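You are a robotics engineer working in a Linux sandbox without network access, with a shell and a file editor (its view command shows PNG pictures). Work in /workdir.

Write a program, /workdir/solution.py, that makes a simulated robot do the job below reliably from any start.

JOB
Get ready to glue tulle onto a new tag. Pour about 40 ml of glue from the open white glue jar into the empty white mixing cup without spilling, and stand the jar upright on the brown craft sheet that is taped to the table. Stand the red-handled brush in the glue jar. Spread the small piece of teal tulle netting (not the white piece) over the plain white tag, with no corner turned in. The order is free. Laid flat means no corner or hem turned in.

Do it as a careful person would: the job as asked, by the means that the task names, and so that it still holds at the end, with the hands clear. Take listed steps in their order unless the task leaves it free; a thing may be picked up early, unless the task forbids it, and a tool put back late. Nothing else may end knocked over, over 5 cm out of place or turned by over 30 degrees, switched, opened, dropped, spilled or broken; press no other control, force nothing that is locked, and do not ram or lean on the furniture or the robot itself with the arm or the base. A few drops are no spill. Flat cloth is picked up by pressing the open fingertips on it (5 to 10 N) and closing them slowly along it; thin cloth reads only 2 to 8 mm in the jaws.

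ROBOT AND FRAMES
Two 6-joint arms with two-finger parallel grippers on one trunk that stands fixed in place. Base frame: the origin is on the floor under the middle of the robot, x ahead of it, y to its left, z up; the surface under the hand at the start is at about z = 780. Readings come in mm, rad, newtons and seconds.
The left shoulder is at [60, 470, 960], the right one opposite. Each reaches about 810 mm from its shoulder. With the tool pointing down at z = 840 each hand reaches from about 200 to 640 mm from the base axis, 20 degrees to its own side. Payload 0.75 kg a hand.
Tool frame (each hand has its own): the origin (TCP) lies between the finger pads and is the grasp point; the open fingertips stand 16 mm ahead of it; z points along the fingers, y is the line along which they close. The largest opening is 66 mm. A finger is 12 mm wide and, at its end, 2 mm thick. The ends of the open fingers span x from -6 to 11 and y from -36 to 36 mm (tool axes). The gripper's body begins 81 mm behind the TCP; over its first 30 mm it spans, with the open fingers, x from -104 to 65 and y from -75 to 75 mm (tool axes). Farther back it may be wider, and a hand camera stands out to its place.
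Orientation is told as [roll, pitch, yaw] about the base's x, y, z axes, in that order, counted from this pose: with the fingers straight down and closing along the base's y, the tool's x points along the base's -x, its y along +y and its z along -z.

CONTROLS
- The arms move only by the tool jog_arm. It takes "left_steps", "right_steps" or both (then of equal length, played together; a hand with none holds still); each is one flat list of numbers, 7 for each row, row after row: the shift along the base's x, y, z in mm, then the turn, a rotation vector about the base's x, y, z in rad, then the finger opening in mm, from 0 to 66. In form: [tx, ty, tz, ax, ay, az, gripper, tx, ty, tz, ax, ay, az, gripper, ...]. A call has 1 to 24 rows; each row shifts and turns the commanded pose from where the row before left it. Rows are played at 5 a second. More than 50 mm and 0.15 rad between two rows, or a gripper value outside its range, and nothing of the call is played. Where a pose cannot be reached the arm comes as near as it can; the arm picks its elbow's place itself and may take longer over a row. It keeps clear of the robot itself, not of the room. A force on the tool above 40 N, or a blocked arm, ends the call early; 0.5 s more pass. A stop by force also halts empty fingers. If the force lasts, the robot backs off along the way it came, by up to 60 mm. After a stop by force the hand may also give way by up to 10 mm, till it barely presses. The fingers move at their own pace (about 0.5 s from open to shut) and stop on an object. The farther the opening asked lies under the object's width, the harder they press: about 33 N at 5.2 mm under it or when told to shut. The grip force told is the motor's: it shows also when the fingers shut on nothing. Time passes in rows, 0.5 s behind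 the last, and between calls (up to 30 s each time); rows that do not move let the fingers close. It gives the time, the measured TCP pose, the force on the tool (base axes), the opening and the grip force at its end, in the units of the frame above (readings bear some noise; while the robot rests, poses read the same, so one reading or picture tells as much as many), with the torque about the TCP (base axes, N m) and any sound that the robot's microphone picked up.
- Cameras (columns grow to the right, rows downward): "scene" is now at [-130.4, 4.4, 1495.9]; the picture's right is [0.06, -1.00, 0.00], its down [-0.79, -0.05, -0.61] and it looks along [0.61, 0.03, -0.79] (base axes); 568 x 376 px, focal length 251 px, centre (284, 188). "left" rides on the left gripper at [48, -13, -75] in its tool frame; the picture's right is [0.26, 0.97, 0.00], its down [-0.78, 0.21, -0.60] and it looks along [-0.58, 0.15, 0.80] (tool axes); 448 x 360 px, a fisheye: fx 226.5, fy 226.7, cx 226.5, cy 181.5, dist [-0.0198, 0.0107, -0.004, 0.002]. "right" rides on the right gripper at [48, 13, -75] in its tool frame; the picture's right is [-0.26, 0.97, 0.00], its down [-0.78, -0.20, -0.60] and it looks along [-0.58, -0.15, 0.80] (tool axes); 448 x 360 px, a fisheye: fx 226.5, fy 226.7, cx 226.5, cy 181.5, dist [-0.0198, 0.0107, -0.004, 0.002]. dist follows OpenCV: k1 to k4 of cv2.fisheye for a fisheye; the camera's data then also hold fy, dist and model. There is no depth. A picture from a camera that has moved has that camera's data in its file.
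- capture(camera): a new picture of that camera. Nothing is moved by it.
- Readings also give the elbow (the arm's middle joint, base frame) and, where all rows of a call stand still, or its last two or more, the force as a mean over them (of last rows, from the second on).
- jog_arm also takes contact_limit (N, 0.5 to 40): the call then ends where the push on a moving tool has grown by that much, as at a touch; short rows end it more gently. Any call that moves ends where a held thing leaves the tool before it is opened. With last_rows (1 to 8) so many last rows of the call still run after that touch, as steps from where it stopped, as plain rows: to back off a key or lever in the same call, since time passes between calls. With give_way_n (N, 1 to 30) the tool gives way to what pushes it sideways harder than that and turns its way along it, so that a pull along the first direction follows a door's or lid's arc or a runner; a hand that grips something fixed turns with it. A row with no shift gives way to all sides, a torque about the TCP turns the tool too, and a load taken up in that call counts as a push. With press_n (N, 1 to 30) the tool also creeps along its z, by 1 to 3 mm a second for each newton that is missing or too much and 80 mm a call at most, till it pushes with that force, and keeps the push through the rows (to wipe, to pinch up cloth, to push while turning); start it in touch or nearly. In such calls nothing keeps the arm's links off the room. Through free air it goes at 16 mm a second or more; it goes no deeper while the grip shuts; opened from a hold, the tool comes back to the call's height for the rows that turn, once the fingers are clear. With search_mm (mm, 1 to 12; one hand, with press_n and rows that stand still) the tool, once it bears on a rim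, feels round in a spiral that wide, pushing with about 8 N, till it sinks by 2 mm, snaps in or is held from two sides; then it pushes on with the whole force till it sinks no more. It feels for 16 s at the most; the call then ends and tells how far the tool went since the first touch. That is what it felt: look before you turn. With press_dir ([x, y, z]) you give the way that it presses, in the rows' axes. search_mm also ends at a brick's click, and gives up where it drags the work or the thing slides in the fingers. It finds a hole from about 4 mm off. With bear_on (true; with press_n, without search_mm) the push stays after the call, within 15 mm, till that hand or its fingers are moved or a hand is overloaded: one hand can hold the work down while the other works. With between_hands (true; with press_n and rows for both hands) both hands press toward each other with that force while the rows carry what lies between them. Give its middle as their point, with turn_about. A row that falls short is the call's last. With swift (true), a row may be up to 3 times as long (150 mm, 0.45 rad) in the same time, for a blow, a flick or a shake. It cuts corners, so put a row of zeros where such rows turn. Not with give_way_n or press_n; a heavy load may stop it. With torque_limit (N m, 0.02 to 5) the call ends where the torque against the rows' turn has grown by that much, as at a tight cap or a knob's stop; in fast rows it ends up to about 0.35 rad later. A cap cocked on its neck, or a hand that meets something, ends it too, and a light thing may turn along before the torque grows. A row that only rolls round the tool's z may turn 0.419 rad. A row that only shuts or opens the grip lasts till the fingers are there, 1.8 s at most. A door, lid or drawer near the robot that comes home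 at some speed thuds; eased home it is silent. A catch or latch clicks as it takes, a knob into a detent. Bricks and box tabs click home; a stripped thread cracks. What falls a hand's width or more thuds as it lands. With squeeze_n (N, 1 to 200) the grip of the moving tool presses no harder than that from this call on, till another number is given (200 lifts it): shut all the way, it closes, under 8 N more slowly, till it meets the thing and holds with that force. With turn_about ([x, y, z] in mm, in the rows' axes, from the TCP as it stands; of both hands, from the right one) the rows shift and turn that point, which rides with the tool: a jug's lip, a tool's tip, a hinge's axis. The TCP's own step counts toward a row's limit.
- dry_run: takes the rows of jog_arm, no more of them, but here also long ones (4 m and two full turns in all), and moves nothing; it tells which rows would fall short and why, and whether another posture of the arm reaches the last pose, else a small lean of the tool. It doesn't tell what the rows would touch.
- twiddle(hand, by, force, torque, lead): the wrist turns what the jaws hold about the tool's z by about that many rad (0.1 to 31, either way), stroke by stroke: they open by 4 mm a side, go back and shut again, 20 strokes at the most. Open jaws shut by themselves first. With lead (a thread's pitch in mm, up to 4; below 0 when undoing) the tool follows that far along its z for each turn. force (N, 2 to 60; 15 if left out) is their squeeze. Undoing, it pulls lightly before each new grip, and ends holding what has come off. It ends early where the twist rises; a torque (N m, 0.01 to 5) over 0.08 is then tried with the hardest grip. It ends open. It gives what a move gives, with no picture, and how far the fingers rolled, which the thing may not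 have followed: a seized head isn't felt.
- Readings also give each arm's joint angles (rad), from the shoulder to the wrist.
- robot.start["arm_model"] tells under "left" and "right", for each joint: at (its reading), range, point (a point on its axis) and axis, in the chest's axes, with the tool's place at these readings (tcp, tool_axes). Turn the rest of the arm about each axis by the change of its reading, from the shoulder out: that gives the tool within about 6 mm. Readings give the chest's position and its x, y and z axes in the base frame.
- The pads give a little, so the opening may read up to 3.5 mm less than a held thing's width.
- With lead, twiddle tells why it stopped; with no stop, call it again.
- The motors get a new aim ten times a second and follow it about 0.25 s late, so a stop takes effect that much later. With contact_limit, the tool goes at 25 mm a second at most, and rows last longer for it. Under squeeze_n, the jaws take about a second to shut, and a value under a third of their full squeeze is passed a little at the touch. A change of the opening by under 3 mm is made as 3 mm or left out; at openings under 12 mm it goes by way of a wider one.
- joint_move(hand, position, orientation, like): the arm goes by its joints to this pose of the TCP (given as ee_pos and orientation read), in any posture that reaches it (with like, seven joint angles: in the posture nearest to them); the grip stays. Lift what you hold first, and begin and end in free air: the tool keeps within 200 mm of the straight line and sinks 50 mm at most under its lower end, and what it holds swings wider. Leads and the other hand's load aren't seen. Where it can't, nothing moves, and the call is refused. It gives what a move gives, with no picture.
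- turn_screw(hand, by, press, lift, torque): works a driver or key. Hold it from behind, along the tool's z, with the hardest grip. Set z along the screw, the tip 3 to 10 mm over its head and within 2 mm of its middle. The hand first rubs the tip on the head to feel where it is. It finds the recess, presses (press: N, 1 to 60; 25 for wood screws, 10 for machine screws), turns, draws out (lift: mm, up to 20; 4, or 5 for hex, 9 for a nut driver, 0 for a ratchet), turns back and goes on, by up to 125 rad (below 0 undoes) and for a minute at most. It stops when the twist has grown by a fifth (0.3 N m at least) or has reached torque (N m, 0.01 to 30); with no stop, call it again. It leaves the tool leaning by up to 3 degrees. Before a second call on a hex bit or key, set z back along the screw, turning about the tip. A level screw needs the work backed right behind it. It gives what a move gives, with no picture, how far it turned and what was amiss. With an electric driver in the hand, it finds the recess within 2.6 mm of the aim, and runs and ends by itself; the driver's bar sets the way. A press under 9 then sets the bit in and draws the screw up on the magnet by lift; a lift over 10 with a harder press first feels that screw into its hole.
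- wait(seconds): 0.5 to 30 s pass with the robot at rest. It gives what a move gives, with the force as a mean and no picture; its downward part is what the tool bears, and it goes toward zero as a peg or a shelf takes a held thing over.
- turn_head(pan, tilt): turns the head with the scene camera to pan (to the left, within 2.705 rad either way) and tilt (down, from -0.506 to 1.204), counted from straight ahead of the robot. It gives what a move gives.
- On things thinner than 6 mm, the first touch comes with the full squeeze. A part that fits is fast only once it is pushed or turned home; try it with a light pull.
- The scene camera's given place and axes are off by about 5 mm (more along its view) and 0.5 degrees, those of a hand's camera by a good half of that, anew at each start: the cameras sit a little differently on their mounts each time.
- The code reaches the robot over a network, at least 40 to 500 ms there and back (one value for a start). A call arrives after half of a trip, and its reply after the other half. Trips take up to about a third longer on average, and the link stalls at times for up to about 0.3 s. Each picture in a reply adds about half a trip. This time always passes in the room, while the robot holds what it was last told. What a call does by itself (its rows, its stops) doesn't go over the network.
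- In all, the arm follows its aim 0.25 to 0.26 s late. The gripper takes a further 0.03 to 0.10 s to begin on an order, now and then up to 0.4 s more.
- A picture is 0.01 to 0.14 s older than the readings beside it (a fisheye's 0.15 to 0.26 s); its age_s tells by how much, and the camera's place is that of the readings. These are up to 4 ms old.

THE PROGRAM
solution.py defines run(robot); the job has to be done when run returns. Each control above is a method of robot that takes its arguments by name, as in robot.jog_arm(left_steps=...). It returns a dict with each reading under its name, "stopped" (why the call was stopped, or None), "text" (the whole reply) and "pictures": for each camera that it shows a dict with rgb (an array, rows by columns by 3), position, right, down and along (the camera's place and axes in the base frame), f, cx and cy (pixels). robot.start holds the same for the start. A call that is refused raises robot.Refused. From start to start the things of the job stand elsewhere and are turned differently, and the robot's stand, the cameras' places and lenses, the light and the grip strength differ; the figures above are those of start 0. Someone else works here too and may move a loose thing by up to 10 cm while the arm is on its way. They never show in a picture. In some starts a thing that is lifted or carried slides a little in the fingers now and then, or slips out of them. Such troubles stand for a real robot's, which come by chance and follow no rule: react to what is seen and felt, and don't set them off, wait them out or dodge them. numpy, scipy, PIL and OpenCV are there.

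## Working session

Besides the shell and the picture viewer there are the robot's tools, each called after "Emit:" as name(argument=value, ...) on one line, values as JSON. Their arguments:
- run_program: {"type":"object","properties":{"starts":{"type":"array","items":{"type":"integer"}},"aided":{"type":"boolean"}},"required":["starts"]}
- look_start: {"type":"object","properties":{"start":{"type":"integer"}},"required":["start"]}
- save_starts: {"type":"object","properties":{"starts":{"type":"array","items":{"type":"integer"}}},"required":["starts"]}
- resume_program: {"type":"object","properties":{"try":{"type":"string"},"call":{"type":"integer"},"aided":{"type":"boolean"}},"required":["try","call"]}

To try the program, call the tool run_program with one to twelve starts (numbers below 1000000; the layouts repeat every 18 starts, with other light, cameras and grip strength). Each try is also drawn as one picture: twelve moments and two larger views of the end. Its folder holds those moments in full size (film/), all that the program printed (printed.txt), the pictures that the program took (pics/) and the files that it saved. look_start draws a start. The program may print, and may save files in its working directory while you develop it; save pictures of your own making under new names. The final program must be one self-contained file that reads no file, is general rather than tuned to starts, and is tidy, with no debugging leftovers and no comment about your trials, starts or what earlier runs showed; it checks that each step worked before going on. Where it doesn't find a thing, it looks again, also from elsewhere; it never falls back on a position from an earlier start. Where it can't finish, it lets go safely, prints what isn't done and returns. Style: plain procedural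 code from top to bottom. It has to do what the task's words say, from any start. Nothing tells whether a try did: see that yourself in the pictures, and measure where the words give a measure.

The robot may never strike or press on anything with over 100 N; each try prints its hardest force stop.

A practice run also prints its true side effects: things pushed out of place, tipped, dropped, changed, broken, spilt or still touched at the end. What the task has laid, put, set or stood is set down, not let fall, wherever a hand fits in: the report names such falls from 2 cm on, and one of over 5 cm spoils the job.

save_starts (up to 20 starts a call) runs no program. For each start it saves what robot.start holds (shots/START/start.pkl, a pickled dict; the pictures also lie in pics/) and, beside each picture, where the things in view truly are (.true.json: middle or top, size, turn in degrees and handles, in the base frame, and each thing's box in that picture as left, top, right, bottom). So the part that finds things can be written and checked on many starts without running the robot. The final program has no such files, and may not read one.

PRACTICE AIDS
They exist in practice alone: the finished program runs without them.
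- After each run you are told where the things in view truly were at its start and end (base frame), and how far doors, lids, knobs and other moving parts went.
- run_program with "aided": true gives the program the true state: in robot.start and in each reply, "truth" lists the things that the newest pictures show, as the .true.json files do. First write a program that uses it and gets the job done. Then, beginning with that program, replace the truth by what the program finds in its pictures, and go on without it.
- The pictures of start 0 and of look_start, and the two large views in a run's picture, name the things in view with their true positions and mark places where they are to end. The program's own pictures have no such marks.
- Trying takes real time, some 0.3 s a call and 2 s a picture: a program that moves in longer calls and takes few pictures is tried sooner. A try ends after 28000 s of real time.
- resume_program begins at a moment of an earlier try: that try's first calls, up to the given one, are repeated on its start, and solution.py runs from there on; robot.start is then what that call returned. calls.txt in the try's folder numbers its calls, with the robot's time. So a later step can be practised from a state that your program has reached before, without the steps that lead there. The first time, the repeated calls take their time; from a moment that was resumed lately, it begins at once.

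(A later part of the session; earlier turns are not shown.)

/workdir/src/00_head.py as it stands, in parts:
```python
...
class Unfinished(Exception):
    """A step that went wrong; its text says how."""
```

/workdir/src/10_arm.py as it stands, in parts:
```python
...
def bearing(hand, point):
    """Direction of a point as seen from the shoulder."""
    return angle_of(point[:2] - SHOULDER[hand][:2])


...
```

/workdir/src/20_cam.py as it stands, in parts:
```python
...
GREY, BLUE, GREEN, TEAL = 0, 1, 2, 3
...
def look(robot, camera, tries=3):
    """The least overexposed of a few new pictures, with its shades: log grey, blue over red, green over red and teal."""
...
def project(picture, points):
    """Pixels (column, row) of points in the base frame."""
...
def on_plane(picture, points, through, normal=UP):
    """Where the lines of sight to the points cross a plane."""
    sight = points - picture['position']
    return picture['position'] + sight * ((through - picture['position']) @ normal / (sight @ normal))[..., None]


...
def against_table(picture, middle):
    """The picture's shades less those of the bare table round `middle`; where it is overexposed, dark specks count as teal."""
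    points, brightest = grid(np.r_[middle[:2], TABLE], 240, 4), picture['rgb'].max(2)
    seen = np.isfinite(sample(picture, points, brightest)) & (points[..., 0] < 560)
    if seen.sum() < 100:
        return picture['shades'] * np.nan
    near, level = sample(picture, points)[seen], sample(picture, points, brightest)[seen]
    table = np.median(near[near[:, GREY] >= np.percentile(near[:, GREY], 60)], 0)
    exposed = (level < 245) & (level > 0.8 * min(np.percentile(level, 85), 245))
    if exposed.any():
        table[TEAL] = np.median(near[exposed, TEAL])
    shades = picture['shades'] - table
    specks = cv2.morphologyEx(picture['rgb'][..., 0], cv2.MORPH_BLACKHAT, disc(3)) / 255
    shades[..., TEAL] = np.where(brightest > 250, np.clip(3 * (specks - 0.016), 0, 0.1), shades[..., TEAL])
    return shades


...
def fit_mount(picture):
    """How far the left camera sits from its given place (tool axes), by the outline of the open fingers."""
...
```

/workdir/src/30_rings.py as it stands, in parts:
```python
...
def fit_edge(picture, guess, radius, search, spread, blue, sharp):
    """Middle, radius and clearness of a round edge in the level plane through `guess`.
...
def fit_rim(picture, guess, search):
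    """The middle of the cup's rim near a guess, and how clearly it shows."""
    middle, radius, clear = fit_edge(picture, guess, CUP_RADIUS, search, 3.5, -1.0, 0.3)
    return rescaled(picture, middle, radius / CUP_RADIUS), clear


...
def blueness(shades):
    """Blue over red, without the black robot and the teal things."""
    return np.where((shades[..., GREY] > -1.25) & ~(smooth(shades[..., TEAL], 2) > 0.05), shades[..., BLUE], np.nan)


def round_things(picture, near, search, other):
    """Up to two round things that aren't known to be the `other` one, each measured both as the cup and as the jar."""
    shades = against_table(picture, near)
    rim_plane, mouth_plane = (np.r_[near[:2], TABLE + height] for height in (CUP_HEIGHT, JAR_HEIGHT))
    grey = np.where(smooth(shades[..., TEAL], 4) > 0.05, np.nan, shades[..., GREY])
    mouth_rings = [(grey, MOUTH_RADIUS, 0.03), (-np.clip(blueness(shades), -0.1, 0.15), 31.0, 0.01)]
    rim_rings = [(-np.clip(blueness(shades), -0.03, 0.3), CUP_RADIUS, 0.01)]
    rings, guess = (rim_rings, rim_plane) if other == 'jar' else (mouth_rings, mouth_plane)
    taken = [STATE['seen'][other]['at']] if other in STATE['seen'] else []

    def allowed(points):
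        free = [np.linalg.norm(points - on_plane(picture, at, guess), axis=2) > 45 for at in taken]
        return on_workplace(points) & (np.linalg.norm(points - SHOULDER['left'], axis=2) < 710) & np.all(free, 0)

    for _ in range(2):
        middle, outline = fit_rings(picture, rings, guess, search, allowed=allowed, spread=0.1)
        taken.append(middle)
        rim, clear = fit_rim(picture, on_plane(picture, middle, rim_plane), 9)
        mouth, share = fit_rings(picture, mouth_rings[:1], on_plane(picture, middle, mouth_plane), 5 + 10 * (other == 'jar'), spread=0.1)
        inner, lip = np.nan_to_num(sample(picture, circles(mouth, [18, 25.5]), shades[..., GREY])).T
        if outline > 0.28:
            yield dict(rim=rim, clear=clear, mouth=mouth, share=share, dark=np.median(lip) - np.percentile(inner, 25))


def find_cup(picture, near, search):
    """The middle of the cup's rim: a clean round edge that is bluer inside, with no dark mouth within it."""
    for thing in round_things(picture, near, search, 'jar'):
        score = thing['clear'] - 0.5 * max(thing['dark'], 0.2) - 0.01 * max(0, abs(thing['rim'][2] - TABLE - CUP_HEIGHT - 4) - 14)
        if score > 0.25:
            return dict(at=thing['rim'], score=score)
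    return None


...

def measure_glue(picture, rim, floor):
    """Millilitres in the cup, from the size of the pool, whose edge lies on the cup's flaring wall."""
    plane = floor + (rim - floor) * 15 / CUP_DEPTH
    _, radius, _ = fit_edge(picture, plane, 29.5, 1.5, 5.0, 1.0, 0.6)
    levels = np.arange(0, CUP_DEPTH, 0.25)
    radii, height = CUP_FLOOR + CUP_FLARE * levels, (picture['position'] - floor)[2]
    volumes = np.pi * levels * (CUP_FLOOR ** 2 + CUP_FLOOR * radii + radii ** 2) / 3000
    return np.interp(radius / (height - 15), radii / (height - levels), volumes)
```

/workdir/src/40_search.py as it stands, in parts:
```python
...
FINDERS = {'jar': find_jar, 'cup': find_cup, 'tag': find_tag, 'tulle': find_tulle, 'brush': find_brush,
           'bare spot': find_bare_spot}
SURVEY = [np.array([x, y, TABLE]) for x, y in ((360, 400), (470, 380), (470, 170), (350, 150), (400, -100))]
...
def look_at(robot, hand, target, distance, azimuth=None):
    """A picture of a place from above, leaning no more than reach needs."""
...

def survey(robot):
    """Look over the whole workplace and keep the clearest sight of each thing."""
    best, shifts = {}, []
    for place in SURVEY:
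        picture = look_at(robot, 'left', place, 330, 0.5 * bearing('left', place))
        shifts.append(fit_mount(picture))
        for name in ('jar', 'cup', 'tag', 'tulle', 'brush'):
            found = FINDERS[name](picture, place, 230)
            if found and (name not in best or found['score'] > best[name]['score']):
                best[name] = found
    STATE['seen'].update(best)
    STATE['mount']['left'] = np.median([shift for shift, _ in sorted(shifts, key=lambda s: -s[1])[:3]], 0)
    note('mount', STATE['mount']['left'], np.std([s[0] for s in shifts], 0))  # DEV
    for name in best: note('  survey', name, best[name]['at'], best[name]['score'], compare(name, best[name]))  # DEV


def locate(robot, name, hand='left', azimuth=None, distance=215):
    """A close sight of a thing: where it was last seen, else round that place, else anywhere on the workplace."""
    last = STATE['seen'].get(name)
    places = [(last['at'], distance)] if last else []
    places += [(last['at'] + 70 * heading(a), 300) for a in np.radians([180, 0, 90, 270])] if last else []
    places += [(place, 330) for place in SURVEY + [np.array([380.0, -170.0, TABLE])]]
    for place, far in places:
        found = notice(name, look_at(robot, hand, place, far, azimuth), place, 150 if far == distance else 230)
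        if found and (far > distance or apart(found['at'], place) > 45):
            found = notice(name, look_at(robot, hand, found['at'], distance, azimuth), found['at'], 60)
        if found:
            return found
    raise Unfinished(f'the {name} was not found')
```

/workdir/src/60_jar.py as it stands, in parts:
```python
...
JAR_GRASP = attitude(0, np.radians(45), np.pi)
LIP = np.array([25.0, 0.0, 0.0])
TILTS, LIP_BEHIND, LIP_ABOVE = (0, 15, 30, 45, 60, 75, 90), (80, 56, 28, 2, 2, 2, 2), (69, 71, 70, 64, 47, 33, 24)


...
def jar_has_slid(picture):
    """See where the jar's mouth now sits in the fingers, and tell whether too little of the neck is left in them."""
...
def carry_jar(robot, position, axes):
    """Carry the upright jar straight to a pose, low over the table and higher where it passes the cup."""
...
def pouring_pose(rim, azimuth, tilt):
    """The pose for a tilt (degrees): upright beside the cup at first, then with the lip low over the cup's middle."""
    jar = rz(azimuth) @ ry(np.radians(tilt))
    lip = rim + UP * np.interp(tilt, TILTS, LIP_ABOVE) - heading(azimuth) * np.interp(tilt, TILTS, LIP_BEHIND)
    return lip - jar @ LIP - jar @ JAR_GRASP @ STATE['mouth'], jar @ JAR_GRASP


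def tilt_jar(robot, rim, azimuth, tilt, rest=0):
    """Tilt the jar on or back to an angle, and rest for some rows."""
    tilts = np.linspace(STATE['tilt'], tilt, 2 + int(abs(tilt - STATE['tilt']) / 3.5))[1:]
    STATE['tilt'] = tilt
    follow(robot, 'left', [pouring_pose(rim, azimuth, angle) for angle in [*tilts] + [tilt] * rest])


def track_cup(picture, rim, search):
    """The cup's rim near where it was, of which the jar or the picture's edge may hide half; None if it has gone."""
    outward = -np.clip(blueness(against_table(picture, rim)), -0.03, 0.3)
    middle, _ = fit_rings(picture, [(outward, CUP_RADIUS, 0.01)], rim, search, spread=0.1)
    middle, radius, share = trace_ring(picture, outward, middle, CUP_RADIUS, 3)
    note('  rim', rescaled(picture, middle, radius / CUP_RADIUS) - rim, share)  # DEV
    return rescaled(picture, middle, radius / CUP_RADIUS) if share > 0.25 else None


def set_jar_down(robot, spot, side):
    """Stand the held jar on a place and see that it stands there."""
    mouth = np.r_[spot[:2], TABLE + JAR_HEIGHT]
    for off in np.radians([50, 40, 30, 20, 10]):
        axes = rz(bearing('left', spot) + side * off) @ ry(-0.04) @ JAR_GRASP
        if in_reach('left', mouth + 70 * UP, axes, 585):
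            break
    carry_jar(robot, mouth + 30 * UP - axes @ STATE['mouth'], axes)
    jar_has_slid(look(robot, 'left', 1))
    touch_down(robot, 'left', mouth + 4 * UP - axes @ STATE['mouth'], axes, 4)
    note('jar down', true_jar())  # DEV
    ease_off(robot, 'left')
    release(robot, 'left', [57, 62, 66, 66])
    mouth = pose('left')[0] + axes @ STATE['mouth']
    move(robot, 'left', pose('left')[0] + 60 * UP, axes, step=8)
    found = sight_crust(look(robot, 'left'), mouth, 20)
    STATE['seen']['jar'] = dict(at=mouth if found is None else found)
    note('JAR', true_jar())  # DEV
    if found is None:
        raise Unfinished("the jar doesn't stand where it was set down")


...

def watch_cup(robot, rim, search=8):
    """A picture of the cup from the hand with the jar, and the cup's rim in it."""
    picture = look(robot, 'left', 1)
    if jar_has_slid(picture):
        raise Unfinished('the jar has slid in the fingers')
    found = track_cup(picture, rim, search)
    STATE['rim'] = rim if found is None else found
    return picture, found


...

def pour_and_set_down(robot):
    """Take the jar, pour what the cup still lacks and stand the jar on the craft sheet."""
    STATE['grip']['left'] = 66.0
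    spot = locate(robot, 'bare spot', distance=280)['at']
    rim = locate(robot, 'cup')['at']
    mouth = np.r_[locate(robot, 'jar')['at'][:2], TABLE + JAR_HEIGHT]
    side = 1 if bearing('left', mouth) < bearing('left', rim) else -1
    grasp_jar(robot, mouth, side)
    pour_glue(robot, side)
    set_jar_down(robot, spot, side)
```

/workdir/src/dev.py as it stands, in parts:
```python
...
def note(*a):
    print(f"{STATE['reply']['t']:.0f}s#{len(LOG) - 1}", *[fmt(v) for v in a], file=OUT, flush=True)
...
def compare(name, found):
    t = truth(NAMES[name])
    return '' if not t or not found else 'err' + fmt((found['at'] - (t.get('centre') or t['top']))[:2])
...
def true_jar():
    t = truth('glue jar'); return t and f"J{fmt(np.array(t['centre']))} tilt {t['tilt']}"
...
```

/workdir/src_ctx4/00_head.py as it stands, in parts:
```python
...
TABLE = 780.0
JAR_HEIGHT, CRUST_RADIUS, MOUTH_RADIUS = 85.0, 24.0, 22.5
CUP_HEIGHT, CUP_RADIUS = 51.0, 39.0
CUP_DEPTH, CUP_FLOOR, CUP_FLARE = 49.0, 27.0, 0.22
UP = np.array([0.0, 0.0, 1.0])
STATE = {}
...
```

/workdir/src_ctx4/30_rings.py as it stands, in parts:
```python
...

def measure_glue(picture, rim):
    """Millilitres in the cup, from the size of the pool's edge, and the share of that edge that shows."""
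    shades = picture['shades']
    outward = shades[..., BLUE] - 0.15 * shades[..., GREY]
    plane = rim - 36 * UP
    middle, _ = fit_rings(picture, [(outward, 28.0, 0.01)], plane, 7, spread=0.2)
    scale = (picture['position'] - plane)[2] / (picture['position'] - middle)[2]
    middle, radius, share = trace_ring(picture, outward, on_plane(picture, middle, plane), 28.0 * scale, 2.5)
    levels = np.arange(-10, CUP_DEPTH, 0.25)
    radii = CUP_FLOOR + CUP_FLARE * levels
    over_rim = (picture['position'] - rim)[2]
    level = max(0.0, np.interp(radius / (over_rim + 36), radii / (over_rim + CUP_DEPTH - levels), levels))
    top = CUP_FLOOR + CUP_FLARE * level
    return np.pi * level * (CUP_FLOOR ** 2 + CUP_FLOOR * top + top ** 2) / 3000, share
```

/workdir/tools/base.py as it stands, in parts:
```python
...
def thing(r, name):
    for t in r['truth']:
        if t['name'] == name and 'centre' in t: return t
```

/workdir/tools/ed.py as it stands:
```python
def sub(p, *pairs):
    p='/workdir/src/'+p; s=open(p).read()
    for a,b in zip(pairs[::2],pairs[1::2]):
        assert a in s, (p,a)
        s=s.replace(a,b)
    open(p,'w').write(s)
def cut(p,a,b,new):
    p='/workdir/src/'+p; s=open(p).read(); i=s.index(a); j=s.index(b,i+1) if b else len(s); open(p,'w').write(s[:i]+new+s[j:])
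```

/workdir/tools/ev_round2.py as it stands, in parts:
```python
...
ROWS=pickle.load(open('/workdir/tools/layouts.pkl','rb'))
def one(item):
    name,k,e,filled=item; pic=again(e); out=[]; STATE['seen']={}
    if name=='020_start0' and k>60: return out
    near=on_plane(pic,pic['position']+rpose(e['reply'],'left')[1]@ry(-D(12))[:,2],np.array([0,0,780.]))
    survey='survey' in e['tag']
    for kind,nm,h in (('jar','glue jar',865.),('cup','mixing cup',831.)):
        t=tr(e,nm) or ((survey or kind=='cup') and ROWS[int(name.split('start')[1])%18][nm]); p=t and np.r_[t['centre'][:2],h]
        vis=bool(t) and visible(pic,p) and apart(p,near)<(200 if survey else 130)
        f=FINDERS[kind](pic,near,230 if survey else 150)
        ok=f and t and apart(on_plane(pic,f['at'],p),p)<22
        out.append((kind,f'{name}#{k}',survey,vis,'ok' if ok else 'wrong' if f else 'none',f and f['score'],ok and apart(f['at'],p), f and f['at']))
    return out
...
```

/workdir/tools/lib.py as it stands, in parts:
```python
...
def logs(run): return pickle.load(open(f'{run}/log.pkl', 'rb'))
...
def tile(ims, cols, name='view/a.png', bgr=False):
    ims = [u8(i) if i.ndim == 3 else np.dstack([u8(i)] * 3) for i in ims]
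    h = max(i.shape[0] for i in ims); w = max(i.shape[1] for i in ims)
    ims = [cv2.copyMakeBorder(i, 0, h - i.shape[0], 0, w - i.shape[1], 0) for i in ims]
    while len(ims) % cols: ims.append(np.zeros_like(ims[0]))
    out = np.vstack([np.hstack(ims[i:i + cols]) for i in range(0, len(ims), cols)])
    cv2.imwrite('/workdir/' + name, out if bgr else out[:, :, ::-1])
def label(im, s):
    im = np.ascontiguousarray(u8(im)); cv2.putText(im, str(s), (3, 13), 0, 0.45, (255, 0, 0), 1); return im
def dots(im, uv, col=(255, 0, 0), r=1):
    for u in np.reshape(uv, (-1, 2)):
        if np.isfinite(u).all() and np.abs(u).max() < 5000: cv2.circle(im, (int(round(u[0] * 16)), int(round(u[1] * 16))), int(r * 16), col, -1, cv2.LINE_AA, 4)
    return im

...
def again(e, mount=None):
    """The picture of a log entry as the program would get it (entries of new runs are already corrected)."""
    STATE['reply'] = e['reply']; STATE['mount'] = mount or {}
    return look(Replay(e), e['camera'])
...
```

View /workdir/view/a.png

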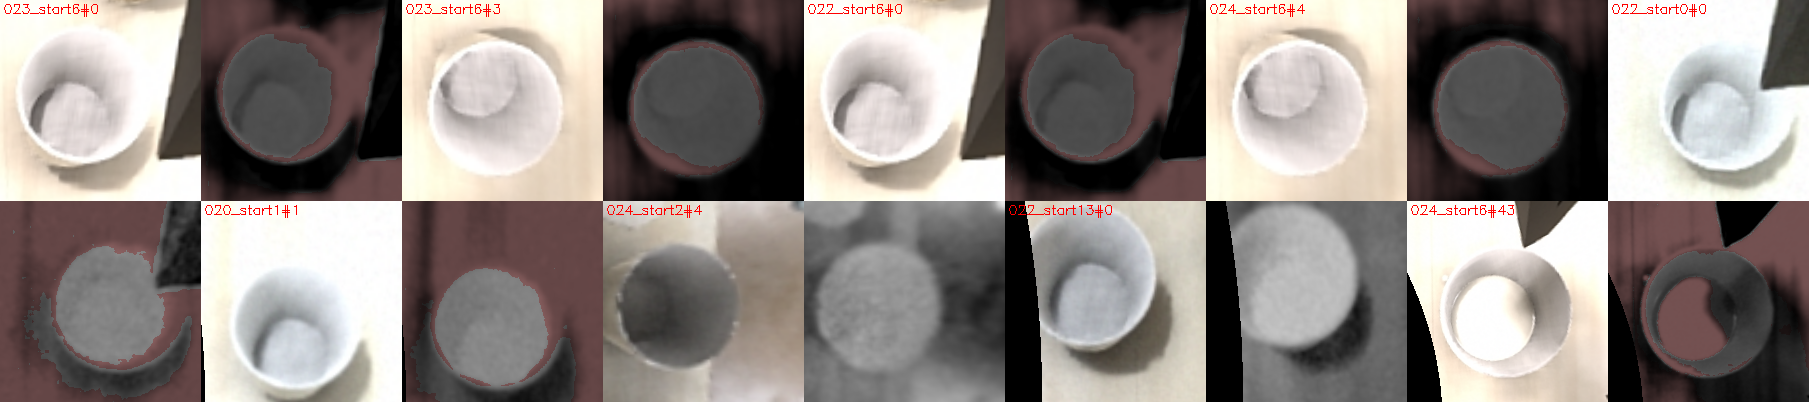

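```bash
cd /workdir; python3 - <<'E'
exec(open('tools/ed.py').read())
sub('20_cam.py',"table[TEAL] = np.median(near[exposed, TEAL])","table[BLUE:] = np.median(near[exposed, BLUE:], 0)")
sub('30_rings.py',"""    mouth_rings = [(grey, MOUTH_RADIUS, 0.03), (-np.clip(blueness(shades), -0.1, 0.15), 31.0, 0.01)]
    rim_rings = [(-np.clip(blueness(shades), -0.03, 0.3), CUP_RADIUS, 0.01)]
""","""    blue = np.where(picture['rgb'].max(2) > 252, 0.0, blueness(shades))
    mouth_rings = [(grey, MOUTH_RADIUS, 0.03), (-np.clip(blue, -0.1, 0.15), 31.0, 0.01)]
    rim_rings = [(-np.clip(blue, -0.03, 0.3), CUP_RADIUS, 0.01)]
""","score = thing['clear'] - 0.5 * max(thing['dark'], 0.2) - 0.01 * max(0, abs(thing['rim'][2] - TABLE - CUP_HEIGHT - 4) - 14)",
"misfit = abs(thing['rim'][2] - TABLE - CUP_HEIGHT - 4)\n        score = thing['clear'] - 0.6 * max(0, thing['dark'] - 0.4) - 0.01 * max(0, misfit - 14)","if score > 0.25:","if score > 0.36:")
cut('40_search.py','def survey','def locate','''def survey(robot):
    """Look over the whole workplace and keep the clearest sight of each thing."""
    pictures, shifts = [], []
    for place in SURVEY:
        pictures.append(look_at(robot, 'left', place, 330, 0.5 * bearing('left', place)))
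        shifts.append(fit_mount(pictures[-1]))
    STATE['mount']['left'] = np.median([shift for shift, _ in sorted(shifts, key=lambda shift: -shift[1])[:3]], 0)
    for name in ('jar', 'cup', 'tag', 'tulle', 'brush'):
        finds = [found for picture, place in zip(pictures, SURVEY) if (found := FINDERS[name](picture, place, 230))]
        if finds:
            STATE['seen'][name] = max(finds, key=lambda found: found['score'])
            note('  survey', name, STATE['seen'][name]['at'], [f['score'] for f in finds], compare(name, STATE['seen'][name]))  # DEV


''')
s=open('tools/ev_round2.py').read().replace("        f=FINDERS[kind]","        if kind=='cup' and survey: STATE['seen']['jar']=dict(at=np.r_[ROWS[int(name.split('start')[1])%18]['glue jar']['centre'][:2],870.])\n        f=FINDERS[kind]").replace("p)<22","p)<28").replace("if name=='020_start0' and k>60","if name.startswith('020') and k>40")
open('tools/ev_round2.py','w').write(s)
E
time python3 tools/ev_round2.py 2>&1 | grep -v Warn | cut -c1-700
```

```text
jar survey visible 61 ok 69 score [0.59, 0.73, 0.85, 0.99] err [11.  20.  33.7]
   missed ['022_start0#2', '022_start17#3', '023_start17#3', '024_start10#4']
   wrong [('023_start17#1', 0.75, [498, 231, 859])]
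jar close visible 25 ok 26 score [0.73, 0.75, 0.85, 0.96] err [ 5.9  9.9 11.5]
   missed []
   wrong []
cup survey visible 50 ok 71 score [0.36, 0.41, 0.6, 0.73] err [10.2 17.2 21.9]
   missed ['020_start0#1']
   wrong [('020_start1#3', 0.38, [567, 103, 848])]
cup close visible 33 ok 33 score [0.43, 0.64, 0.8, 0.86] err [ 4.7  8.2 13.2]
   missed []
   wrong []
jar survey best wrong in ['022_start0', '023_start17'] of 33
cup survey best wrong in [] of 33
real	1m40.160s
user	3m7.317s
sys	0m0.581s
```

```bash
cd /workdir; cat > /tmp/v.py <<'E'
exec(open('/workdir/tools/lib.py').read())
ROWS=pickle.load(open('/workdir/tools/layouts.pkl','rb')); ims=[]
for run,k in (('022_start0',1),('022_start0',2),('022_start17',1),('022_start17',2),('022_start17',3),('024_start10',4)):
    e=logs('runs/'+run)[k]; pic=again(e); p=np.r_[ROWS[int(run.split('start')[1])]['glue jar']['centre'][:2],865.]
    ims+=[label(dots(pic['rgb'].copy(),project(pic,p)),run+f'#{k}')[:260]]
    print(run,k,p,[{n:np.round(v,2) for n,v in t.items() if n!='rim'} for t in round_things(pic,p,60,'cup')][:1])
tile(ims,3)
E
python3 /tmp/v.py | sed 's/np.float[0-9]*//g; s/array//g'
```

```text
022_start0 1 [492. 261. 865.] []
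022_start0 2 [492. 261. 865.] [{'clear': (0.35), 'mouth': ([489.9, 247.2, 881.9]), 'share': (0.54), 'dark': (0.52)}]
022_start17 1 [511. 201. 865.] [{'clear': (0.46), 'mouth': ([498.7, 231.8, 859. ]), 'share': (0.52), 'dark': (1.03)}]
022_start17 2 [511. 201. 865.] [{'clear': (0.52), 'mouth': ([503.1, 214.1, 876.5]), 'share': (0.7), 'dark': (0.48)}]
022_start17 3 [511. 201. 865.] [{'clear': (0.33), 'mouth': ([536. , 220.4, 840.3]), 'share': (0.48), 'dark': (0.55)}]
024_start10 4 [419. 249. 865.] [{'clear': (0.52), 'mouth': ([400.7, 245.9, 881.9]), 'share': (0.46), 'dark': (0.65)}]
```

View /workdir/view/a.png

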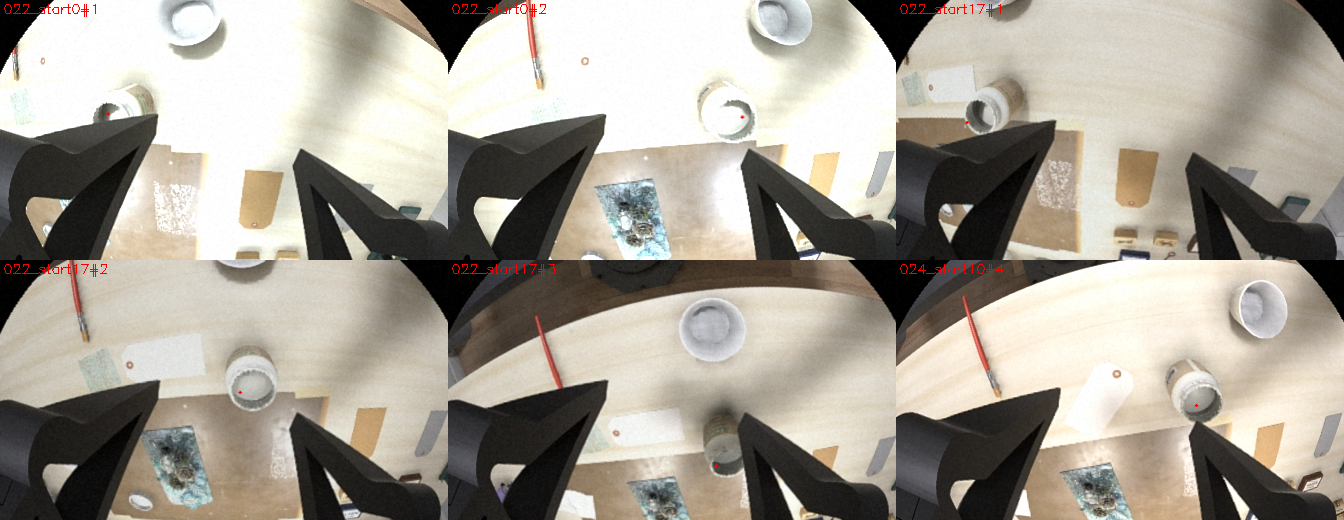

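```bash
cd /workdir; python3 - <<'E'
exec(open('tools/ed.py').read())
cut('30_rings.py','def measure_glue',None,'''def measure_glue(picture, rim):
    """Millilitres in the cup, from the size of the pool, whose edge climbs the cup's flaring wall."""
    _, radius, _ = fit_edge(picture, rim - 34 * UP, 29.5, 2.0, 5.0, 1.0, 0.6)
    levels = np.arange(0, CUP_DEPTH, 0.25)
    radii, height = CUP_FLOOR + CUP_FLARE * levels, (picture['position'] - rim)[2]
    volumes = np.pi * levels * (CUP_FLOOR ** 2 + CUP_FLOOR * radii + radii ** 2) / 3000
    return np.interp(radius / (height + 34), radii / (height + CUP_DEPTH - levels), volumes)


''')
cut('60_jar.py','def track_cup','def set_jar_down','''def watch_cup(robot, rim, search):
    """A picture from the hand with the jar, and the middle of the cup's rim in it."""
    for _ in range(3):
        picture = look(robot, 'left', 2)
        if jar_has_slid(picture):
            raise Unfinished('the jar has slid in the fingers')
        seen, clear = fit_rim(picture, rim, search)
        note('  rim', seen - rim, clear)  # DEV
        if clear > 0.36:
            return picture, seen
    raise Unfinished('the cup was no longer in its place')


def pour_glue(robot, side):
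    """Pour in portions, tilting a little farther each time and measuring the pool in between."""
    rim = STATE['seen']['cup']['at']
    azimuth, STATE['tilt'] = bearing('left', rim) + side * np.pi / 2, 0.0
    carry_jar(robot, *pouring_pose(rim, azimuth, 0))
    try:
        for tilt, search in ((0, 20), (22, 10), (MEASURING_TILT, 10)):
            tilt_jar(robot, rim, azimuth, tilt, 2)
            picture, seen = watch_cup(robot, rim, search)
            rim = on_plane(picture, seen, UP * np.clip(seen[2], TABLE + CUP_HEIGHT - 3, TABLE + CUP_HEIGHT + 8))
            STATE['rim'] = rim  # DEV
        tilt = max(MEASURING_TILT, STATE['steepest'] - 5)
        while STATE['glue'] < GLUE - 3.5:
            tilt += min((GLUE - 2 - STATE['glue']) / ML_PER_DEGREE + 0.2, 6.0)
            if tilt > 100:
                raise Unfinished('the jar gave too little glue')
            STATE['steepest'] = tilt
            tilt_jar(robot, rim, azimuth, tilt, 12)
            tilt_jar(robot, rim, azimuth, MEASURING_TILT, 8)
            STATE['glue'] = np.median([measure_glue(*watch_cup(robot, rim, 8)) for _ in range(3)])
            note('PORTION', tilt, STATE['glue'], true_jar())  # DEV
    finally:
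        if 'left' in STATE['load']:
            tilt_jar(robot, rim, azimuth, 0)


''')
cut('60_jar.py','def watch_cup(robot, rim, search=8)','def pour_and_set_down','')
sub('60_jar.py',"LIP = np.array([25.0, 0.0, 0.0])\n","LIP = np.array([25.0, 0.0, 0.0])\nGLUE, ML_PER_DEGREE, MEASURING_TILT = 40.0, 5.0, 45.0\n","(80, 56, 28, 2, 2, 2, 2)","(80, 56, 28, 2, 0, 0, 0)")
E
cat > /tmp/v.py <<'E'
exec(open('/workdir/tools/lib.py').read())
TRUEV={1:57,2:39,3:39,4:50,5:49,6:49,7:37,10:0,11:68,15:40}
for s in TRUEV:
    L=logs(f'runs/024_start{s}'); base=[e for e in L if e['tag']=='mid0'][0]['state']['rim']; o=[]
    for e in L:
        if e['tag'].startswith('top') and (s!=10 or e['tag']=='top0'):
            pic=again(e); rim,c=fit_rim(pic,base,10); o.append(f"{e['tag'][3:]}:{measure_glue(pic,rim):.0f}({c:.2f})")
    print(s,TRUEV[s],*o)
E
python3 /tmp/v.py
```

```text
1 57 0:1(0.62) 0:0(0.50) 1:8(0.57) 1:8(0.61) 2:34(0.59) 2:37(0.62) 3:56(0.59) 3:56(0.62)
2 39 0:10(0.72) 0:14(0.70) 1:14(0.69) 1:13(0.71) 2:36(0.70) 2:38(0.70)
3 39 0:0(0.67) 0:0(0.65) 1:11(0.62) 1:11(0.65) 2:40(0.63) 2:38(0.65)
4 50 0:0(0.67) 0:0(0.64) 1:23(0.62) 1:22(0.65) 2:50(0.63) 2:48(0.67)
5 49 0:0(0.67) 0:0(0.62) 1:23(0.60) 1:23(0.60) 2:47(0.59) 2:47(0.59)
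6 49 0:0(0.47) 0:1(0.52) 1:24(0.60) 1:23(0.60) 2:48(0.60) 2:48(0.49)
7 37 0:1(0.66) 0:0(0.65) 1:22(0.65) 1:23(0.64) 2:36(0.65) 2:39(0.65)
10 0 0:0(0.60) 0:3(0.60)
11 68 0:0(0.69) 0:0(0.68) 1:16(0.70) 1:16(0.73) 2:45(0.72) 2:42(0.72) 3:54(0.69) 3:62(0.70)
15 40 0:1(0.70) 0:0(0.68) 1:15(0.64) 1:15(0.68) 2:38(0.64) 2:38(0.67)
```

```bash
cd /workdir; cat build.sh; wc -l src/*; cat src/00_head.py src/10_arm.py
```

```text
#!/bin/bash
# ./build.sh final -> clean solution.py ; ./build.sh [extra.py] -> with logging
cd /workdir
if [ "$1" = final ]; then cat src/[0-9]*.py | grep -v '# DEV$' > solution.py; else cat src/[0-9]*.py src/dev.py $1 > solution.py; fi
python3 -m py_compile solution.py
   21 src/00_head.py
  259 src/10_arm.py
  121 src/20_cam.py
  159 src/30_rings.py
  131 src/35_flat.py
   60 src/40_search.py
  218 src/50_tulle.py
  165 src/60_jar.py
  152 src/70_brush.py
   35 src/90_run.py
   56 src/dev.py
 1377 total
"""Pour 40 ml of glue, stand the jar on the craft sheet with the brush in it, spread the tulle on the tag."""
from itertools import product

import cv2
import numpy as np
from scipy.ndimage import gaussian_filter1d, maximum_filter1d, uniform_filter
from scipy.optimize import least_squares
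from scipy.spatial.transform import Rotation

TABLE = 780.0
JAR_HEIGHT, CRUST_RADIUS, MOUTH_RADIUS = 85.0, 24.0, 22.5
CUP_HEIGHT, CUP_RADIUS = 51.0, 39.0
CUP_DEPTH, CUP_FLOOR, CUP_FLARE = 49.0, 27.0, 0.22
UP = np.array([0.0, 0.0, 1.0])
STATE = {}


class Unfinished(Exception):
    """A step that went wrong; its text says how."""


# ---------------------------------------------------------------- arm geometry

SHOULDER = {'left': np.array([60.0, 470.0, 960.0]), 'right': np.array([60.0, -470.0, 960.0])}
JOINT_SIGN = {'left': np.array([-1, 1, 1, -1, 1, -1]), 'right': np.ones(6)}
UPPER_ARM, FOREARM, HAND = 305.9, 300.0, 199.8
ELBOW_OFFSET = np.arctan2(60.0, 300.0)
JOINT_LOW = np.array([-3.054, -1.815, 0.035, -3.054, -1.833, -3.054])
JOINT_HIGH = np.array([3.054, 1.222, 3.107, 3.054, 2.199, 3.054])
JOINT_LAG = np.array([0.002, 0.012, 0.007, 0.001, 0.003, 0.003])
FINGERS_DOWN = np.diag([-1.0, 1.0, -1.0])
FINGERTIPS = np.array([4.0, 0.0, 16.0])
HAND_BALLS = np.array([[52, -13, -85, 32], [0, 25, -40, 22], [0, -25, -40, 22], [0, 45, -112, 34], [0, -45, -112, 34],
                       [-70, 0, -112, 38], [35, 0, -135, 35]], float)


def rx(a):
    return np.array([[1, 0, 0], [0, np.cos(a), -np.sin(a)], [0, np.sin(a), np.cos(a)]])


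def ry(a):
    return np.array([[np.cos(a), 0, np.sin(a)], [0, 1, 0], [-np.sin(a), 0, np.cos(a)]])


def rz(a):
    return np.array([[np.cos(a), -np.sin(a), 0], [np.sin(a), np.cos(a), 0], [0, 0, 1]])


def turn(vector):
    return Rotation.from_rotvec(vector).as_matrix()


def turn_of(matrix):
    return Rotation.from_matrix(matrix).as_rotvec()


def unit(v):
    return np.asarray(v, float) / np.linalg.norm(v)


def heading(angle):
    return np.array([np.cos(angle), np.sin(angle), 0.0])


def angle_of(direction):
    return np.arctan2(direction[1], direction[0])


def apart(a, b):
    """Level distance between two points."""
    return np.hypot(a[0] - b[0], a[1] - b[1])


def bearing(hand, point):
    """Direction of a point as seen from the shoulder."""
    return angle_of(point[:2] - SHOULDER[hand][:2])


def attitude(azimuth, lean, roll=0.0):
    """Tool axes with the fingers leaning from the vertical toward an azimuth."""
    return rz(azimuth) @ ry(-lean) @ FINGERS_DOWN @ rz(roll)


def tipped(azimuth, lean):
    """The turn that leans fingers from the vertical toward an azimuth."""
    return turn(heading(azimuth - np.pi / 2) * lean)


def forward(hand, q):
    waist = rz(q[0])
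    elbow = SHOULDER[hand] + UPPER_ARM * (waist @ ry(q[1] + ELBOW_OFFSET))[:, 2]
    forearm = waist @ ry(q[1] + q[2] - np.pi / 2)
    axes = forearm @ rx(q[3]) @ ry(q[4]) @ rx(q[5]) @ ry(np.pi / 2)
    return elbow + FOREARM * forearm[:, 0] + HAND * axes[:, 2], axes


def inverse(hand, position, axes, near=0.0):
    """Joint angles for a pose (the wrist posture nearest to `near`), or None out of reach."""
    wrist = position - HAND * axes[:, 2] - SHOULDER[hand]
    span = np.linalg.norm(wrist)
    if not 60 < span < UPPER_ARM + FOREARM - 1:
        return None
    waist = np.arctan2(wrist[1], wrist[0])
    shoulder = (np.arctan2(np.hypot(wrist[0], wrist[1]), wrist[2]) - ELBOW_OFFSET
                - np.arccos((UPPER_ARM ** 2 + span ** 2 - FOREARM ** 2) / (2 * UPPER_ARM * span)))
    elbow = ELBOW_OFFSET + np.arccos((span ** 2 - UPPER_ARM ** 2 - FOREARM ** 2) / (2 * UPPER_ARM * FOREARM))
    w = (rz(waist) @ ry(shoulder + elbow - np.pi / 2)).T @ axes @ ry(-np.pi / 2)
    postures = [np.array([waist, shoulder, elbow, np.arctan2(s * w[1, 0], -s * w[2, 0]),
                          s * np.arccos(np.clip(w[0, 0], -1, 1)), np.arctan2(s * w[0, 1], s * w[0, 2])])
                for s in (1, -1)]
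    return min(postures, key=lambda q: np.abs(q - near).sum())


def in_reach(hand, position, axes, span=590.0):
    """Whether the arm takes a pose with some room to spare."""
    q = inverse(hand, position, axes)
    return (q is not None and np.linalg.norm(position - HAND * axes[:, 2] - SHOULDER[hand]) < span
            and (q > JOINT_LOW + 0.07).all() and (q < JOINT_HIGH - 0.07).all())


def pulled_in(hand, position, axes, span=600.0):
    """The pose, shifted toward the shoulder if the arm is too short for it."""
    wrist = position - HAND * axes[:, 2] - SHOULDER[hand]
    most = np.sqrt(max(span ** 2 - wrist[2] ** 2, 1.0))
    return position - wrist * [1, 1, 0] * max(0.0, 1 - most / np.hypot(wrist[0], wrist[1])), axes


def clearance(position, axes, others=('jar', 'cup')):
    """The least gap between the hand's bulk and the table or the standing things."""
    middles, radii = position + HAND_BALLS[:, :3] @ axes.T, HAND_BALLS[:, 3]
    gaps = [middles[:, 2] - radii - TABLE + 15]
    for name, radius, height in (('jar', 34.0, JAR_HEIGHT), ('cup', CUP_RADIUS, CUP_HEIGHT)):
        if name in others and name in STATE['seen']:
            aside = np.linalg.norm((middles - STATE['seen'][name]['at'])[:, :2], axis=1) - radius
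            gaps.append(np.hypot(np.maximum(aside, 0), np.maximum(middles[:, 2] - TABLE - height, 0)) - radii)
    return np.min(gaps)


def line(start, end, step=24.0, twist=0.09):
    """Poses along the straight way between two poses, without the first."""
    shift, rotation = end[0] - start[0], turn_of(end[1] @ start[1].T)
    count = max(1, int(np.ceil(max(np.linalg.norm(shift) / step, np.linalg.norm(rotation) / twist))))
    return [(start[0] + shift * f, turn(rotation * f) @ start[1]) for f in np.arange(1, count + 1) / count]


# ---------------------------------------------------------------- moving

SAFE_HEIGHT = 945.0
PRESS_DEPTH = 22.0
PARKED = {'left': np.array([300.0, 560.0, 1080.0]), 'right': np.array([300.0, -480.0, 1050.0])}


def reading(name):
    return np.array(STATE['reply'][name], float)


def pose(hand):
    return reading(hand + '_ee_pos'), Rotation.from_euler('xyz', reading(hand + '_orientation')).as_matrix() @ FINGERS_DOWN


def opening(hand):
    return float(reading(hand + '_gripper_width'))


def joints(hand):
    measured = np.delete(reading(hand + '_joint angles'), 2) * JOINT_SIGN[hand]
    exact = inverse(hand, *pose(hand), near=measured)
    return measured if exact is None or np.abs(exact - measured).max() > 0.03 else exact


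def jog(robot, hand, rows):
    """Play rows of shift and turn with the present grip; returns why they stopped, or None."""
    for first in range(0, len(rows), 24):
        steps = [float(v) for row in rows[first:first + 24] for v in (*row, STATE['grip'][hand])]
        STATE['reply'] = robot.jog_arm(**{hand + '_steps': steps})
        if STATE['reply']['stopped']: note('STOPPED', hand, STATE['reply']['stopped'], opening(hand))  # DEV
        load = STATE['load'].get(hand)
        if load and opening(hand) < load['least']:
            del STATE['load'][hand]
            raise Unfinished(f"the {load['name']} slipped out of the fingers")
        if STATE['reply']['stopped']:
            break
    return STATE['reply']['stopped']


def follow(robot, hand, poses):
    """Go through poses, leading each joint by the lag that its friction causes. A stopped move is taken up again twice."""
    for _ in range(3):
        q, lag = joints(hand), STATE['lag'][hand]
        last, turning, rows = forward(hand, q + lag), q, []
        for aim in poses:
            q = inverse(hand, *pulled_in(hand, *aim), near=q)
            if q is None:
                raise Unfinished('a pose is out of reach')
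            moving = np.abs(q - turning) > 0.002
            lag = np.where(moving, np.sign(q - turning) * JOINT_LAG, lag)
            turning = np.where(moving, q, turning)
            for row_end in line(last, forward(hand, q + lag), 48.0, 0.145):
                rows.append(np.r_[row_end[0] - last[0], turn_of(row_end[1] @ last[1].T)])
                last = row_end
        STATE['lag'][hand] = lag
        if not jog(robot, hand, rows):
            return
        STATE['lag'][hand], now = np.zeros(6), pose(hand)
        nearest = int(np.argmin([len(line(now, aim, 2.0, 0.01)) for aim in poses]))
        poses = line(now, poses[nearest], 10.0, 0.05) + poses[nearest + 1:]
    raise Unfinished(f"the {hand} arm was stopped: {STATE['reply']['stopped']}")


def move(robot, hand, position, axes, step=20.0, within=None):
    """Go straight to a pose; with `within` (mm), correct until the readings are that near."""
    follow(robot, hand, line(pose(hand), (position, axes), step))
    for _ in range(4 if within else 0):
        now = pose(hand)
        if np.linalg.norm(now[0] - position) < within and np.linalg.norm(turn_of(now[1] @ axes.T)) < 0.02:
            break
        follow(robot, hand, line(now, (position, axes)))


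def glide(robot, hand, corners, step):
    """Go from where the hand is through some poses, easing in and out."""
    fine = [p for a, b in zip([pose(hand)] + corners, corners) for p in line(a, b, step / 8, step / 2100)]
    times = np.linspace(0, 1, 3 + int(len(fine) / 8 * 1.4))[1:]
    follow(robot, hand, [fine[int(round(t * t * (3 - 2 * t) * (len(fine) - 1)))] for t in times])


def travel(robot, hand, position, axes, step=36.0, floor=SAFE_HEIGHT):
    """Rise over everything on the table, swing the joints round to a pose and sink to it."""
    def raised(place, tool):
        return pulled_in(hand, np.r_[place[:2], max(place[2], floor)], tool, 590.0)

    first, last = inverse(hand, *raised(*pose(hand)), near=joints(hand)), inverse(hand, *raised(position, axes))
    if first is None or last is None:
        raise Unfinished('a pose is out of reach')
    swing = np.linspace(first, last, 2 + int(np.abs(last - first).max() / 0.15))
    glide(robot, hand, [raised(*forward(hand, q)) for q in swing] + [(position, axes)], step)


def work_fingers(robot, hand, widths, press=None):
    """Take the fingers through these openings, one in each row; with `press` (N) the hand bears down meanwhile."""
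    STATE['grip'][hand] = float(widths[-1])
    steps = {hand + '_steps': [float(v) for width in widths for v in (0, 0, 0, 0, 0, 0, width)]}
    STATE['reply'] = robot.jog_arm(**steps, **(dict(press_n=press, press_dir=[0, 0, -1]) if press else {}))
    if STATE['reply']['stopped']: note('STOPPED fingers', STATE['reply']['stopped'])  # DEV
    if press and not STATE['reply']['stopped']:
        (position, axes), q = pose(hand), joints(hand)
        STATE['lag'][hand] = inverse(hand, *pulled_in(hand, position - PRESS_DEPTH * UP, axes), near=q) - q


def touch_down(robot, hand, position, axes, press):
    """Sink slowly to a pose in which something touches, and on till the hand bears down with `press` N."""
    follow(robot, hand, line(pose(hand), (position, axes), 3.0) + [(position, axes)])
    note('  sunk', pose(hand)[0] - position, reading(hand + '_contact_force'))  # DEV
    work_fingers(robot, hand, [STATE['grip'][hand]] * 10, press)
    note('  pressed', pose(hand)[0] - position, reading(hand + '_contact_force'))  # DEV


def ease_off(robot, hand):
    """Take back most of the push that a press has left."""
    jog(robot, hand, [np.r_[0, 0, PRESS_DEPTH / 4, 0, 0, 0]] * 3)
    STATE['lag'][hand] = STATE['lag'][hand] / 4


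def hold(hand, name, least):
    """Note what the fingers have shut on, and where; from now on an opening under `least` means that it is lost."""
    if opening(hand) < least:
        raise Unfinished(f'the fingers missed the {name}')
    STATE['load'][hand] = dict(name=name, least=least, taken=pose(hand))


def release(robot, hand, widths):
    STATE['load'].pop(hand, None)
    work_fingers(robot, hand, widths)


def park(robot, hand):
    if np.linalg.norm(pose(hand)[0] - PARKED[hand]) > 40:
        travel(robot, hand, PARKED[hand], attitude(0, 0), floor=1000.0)
```

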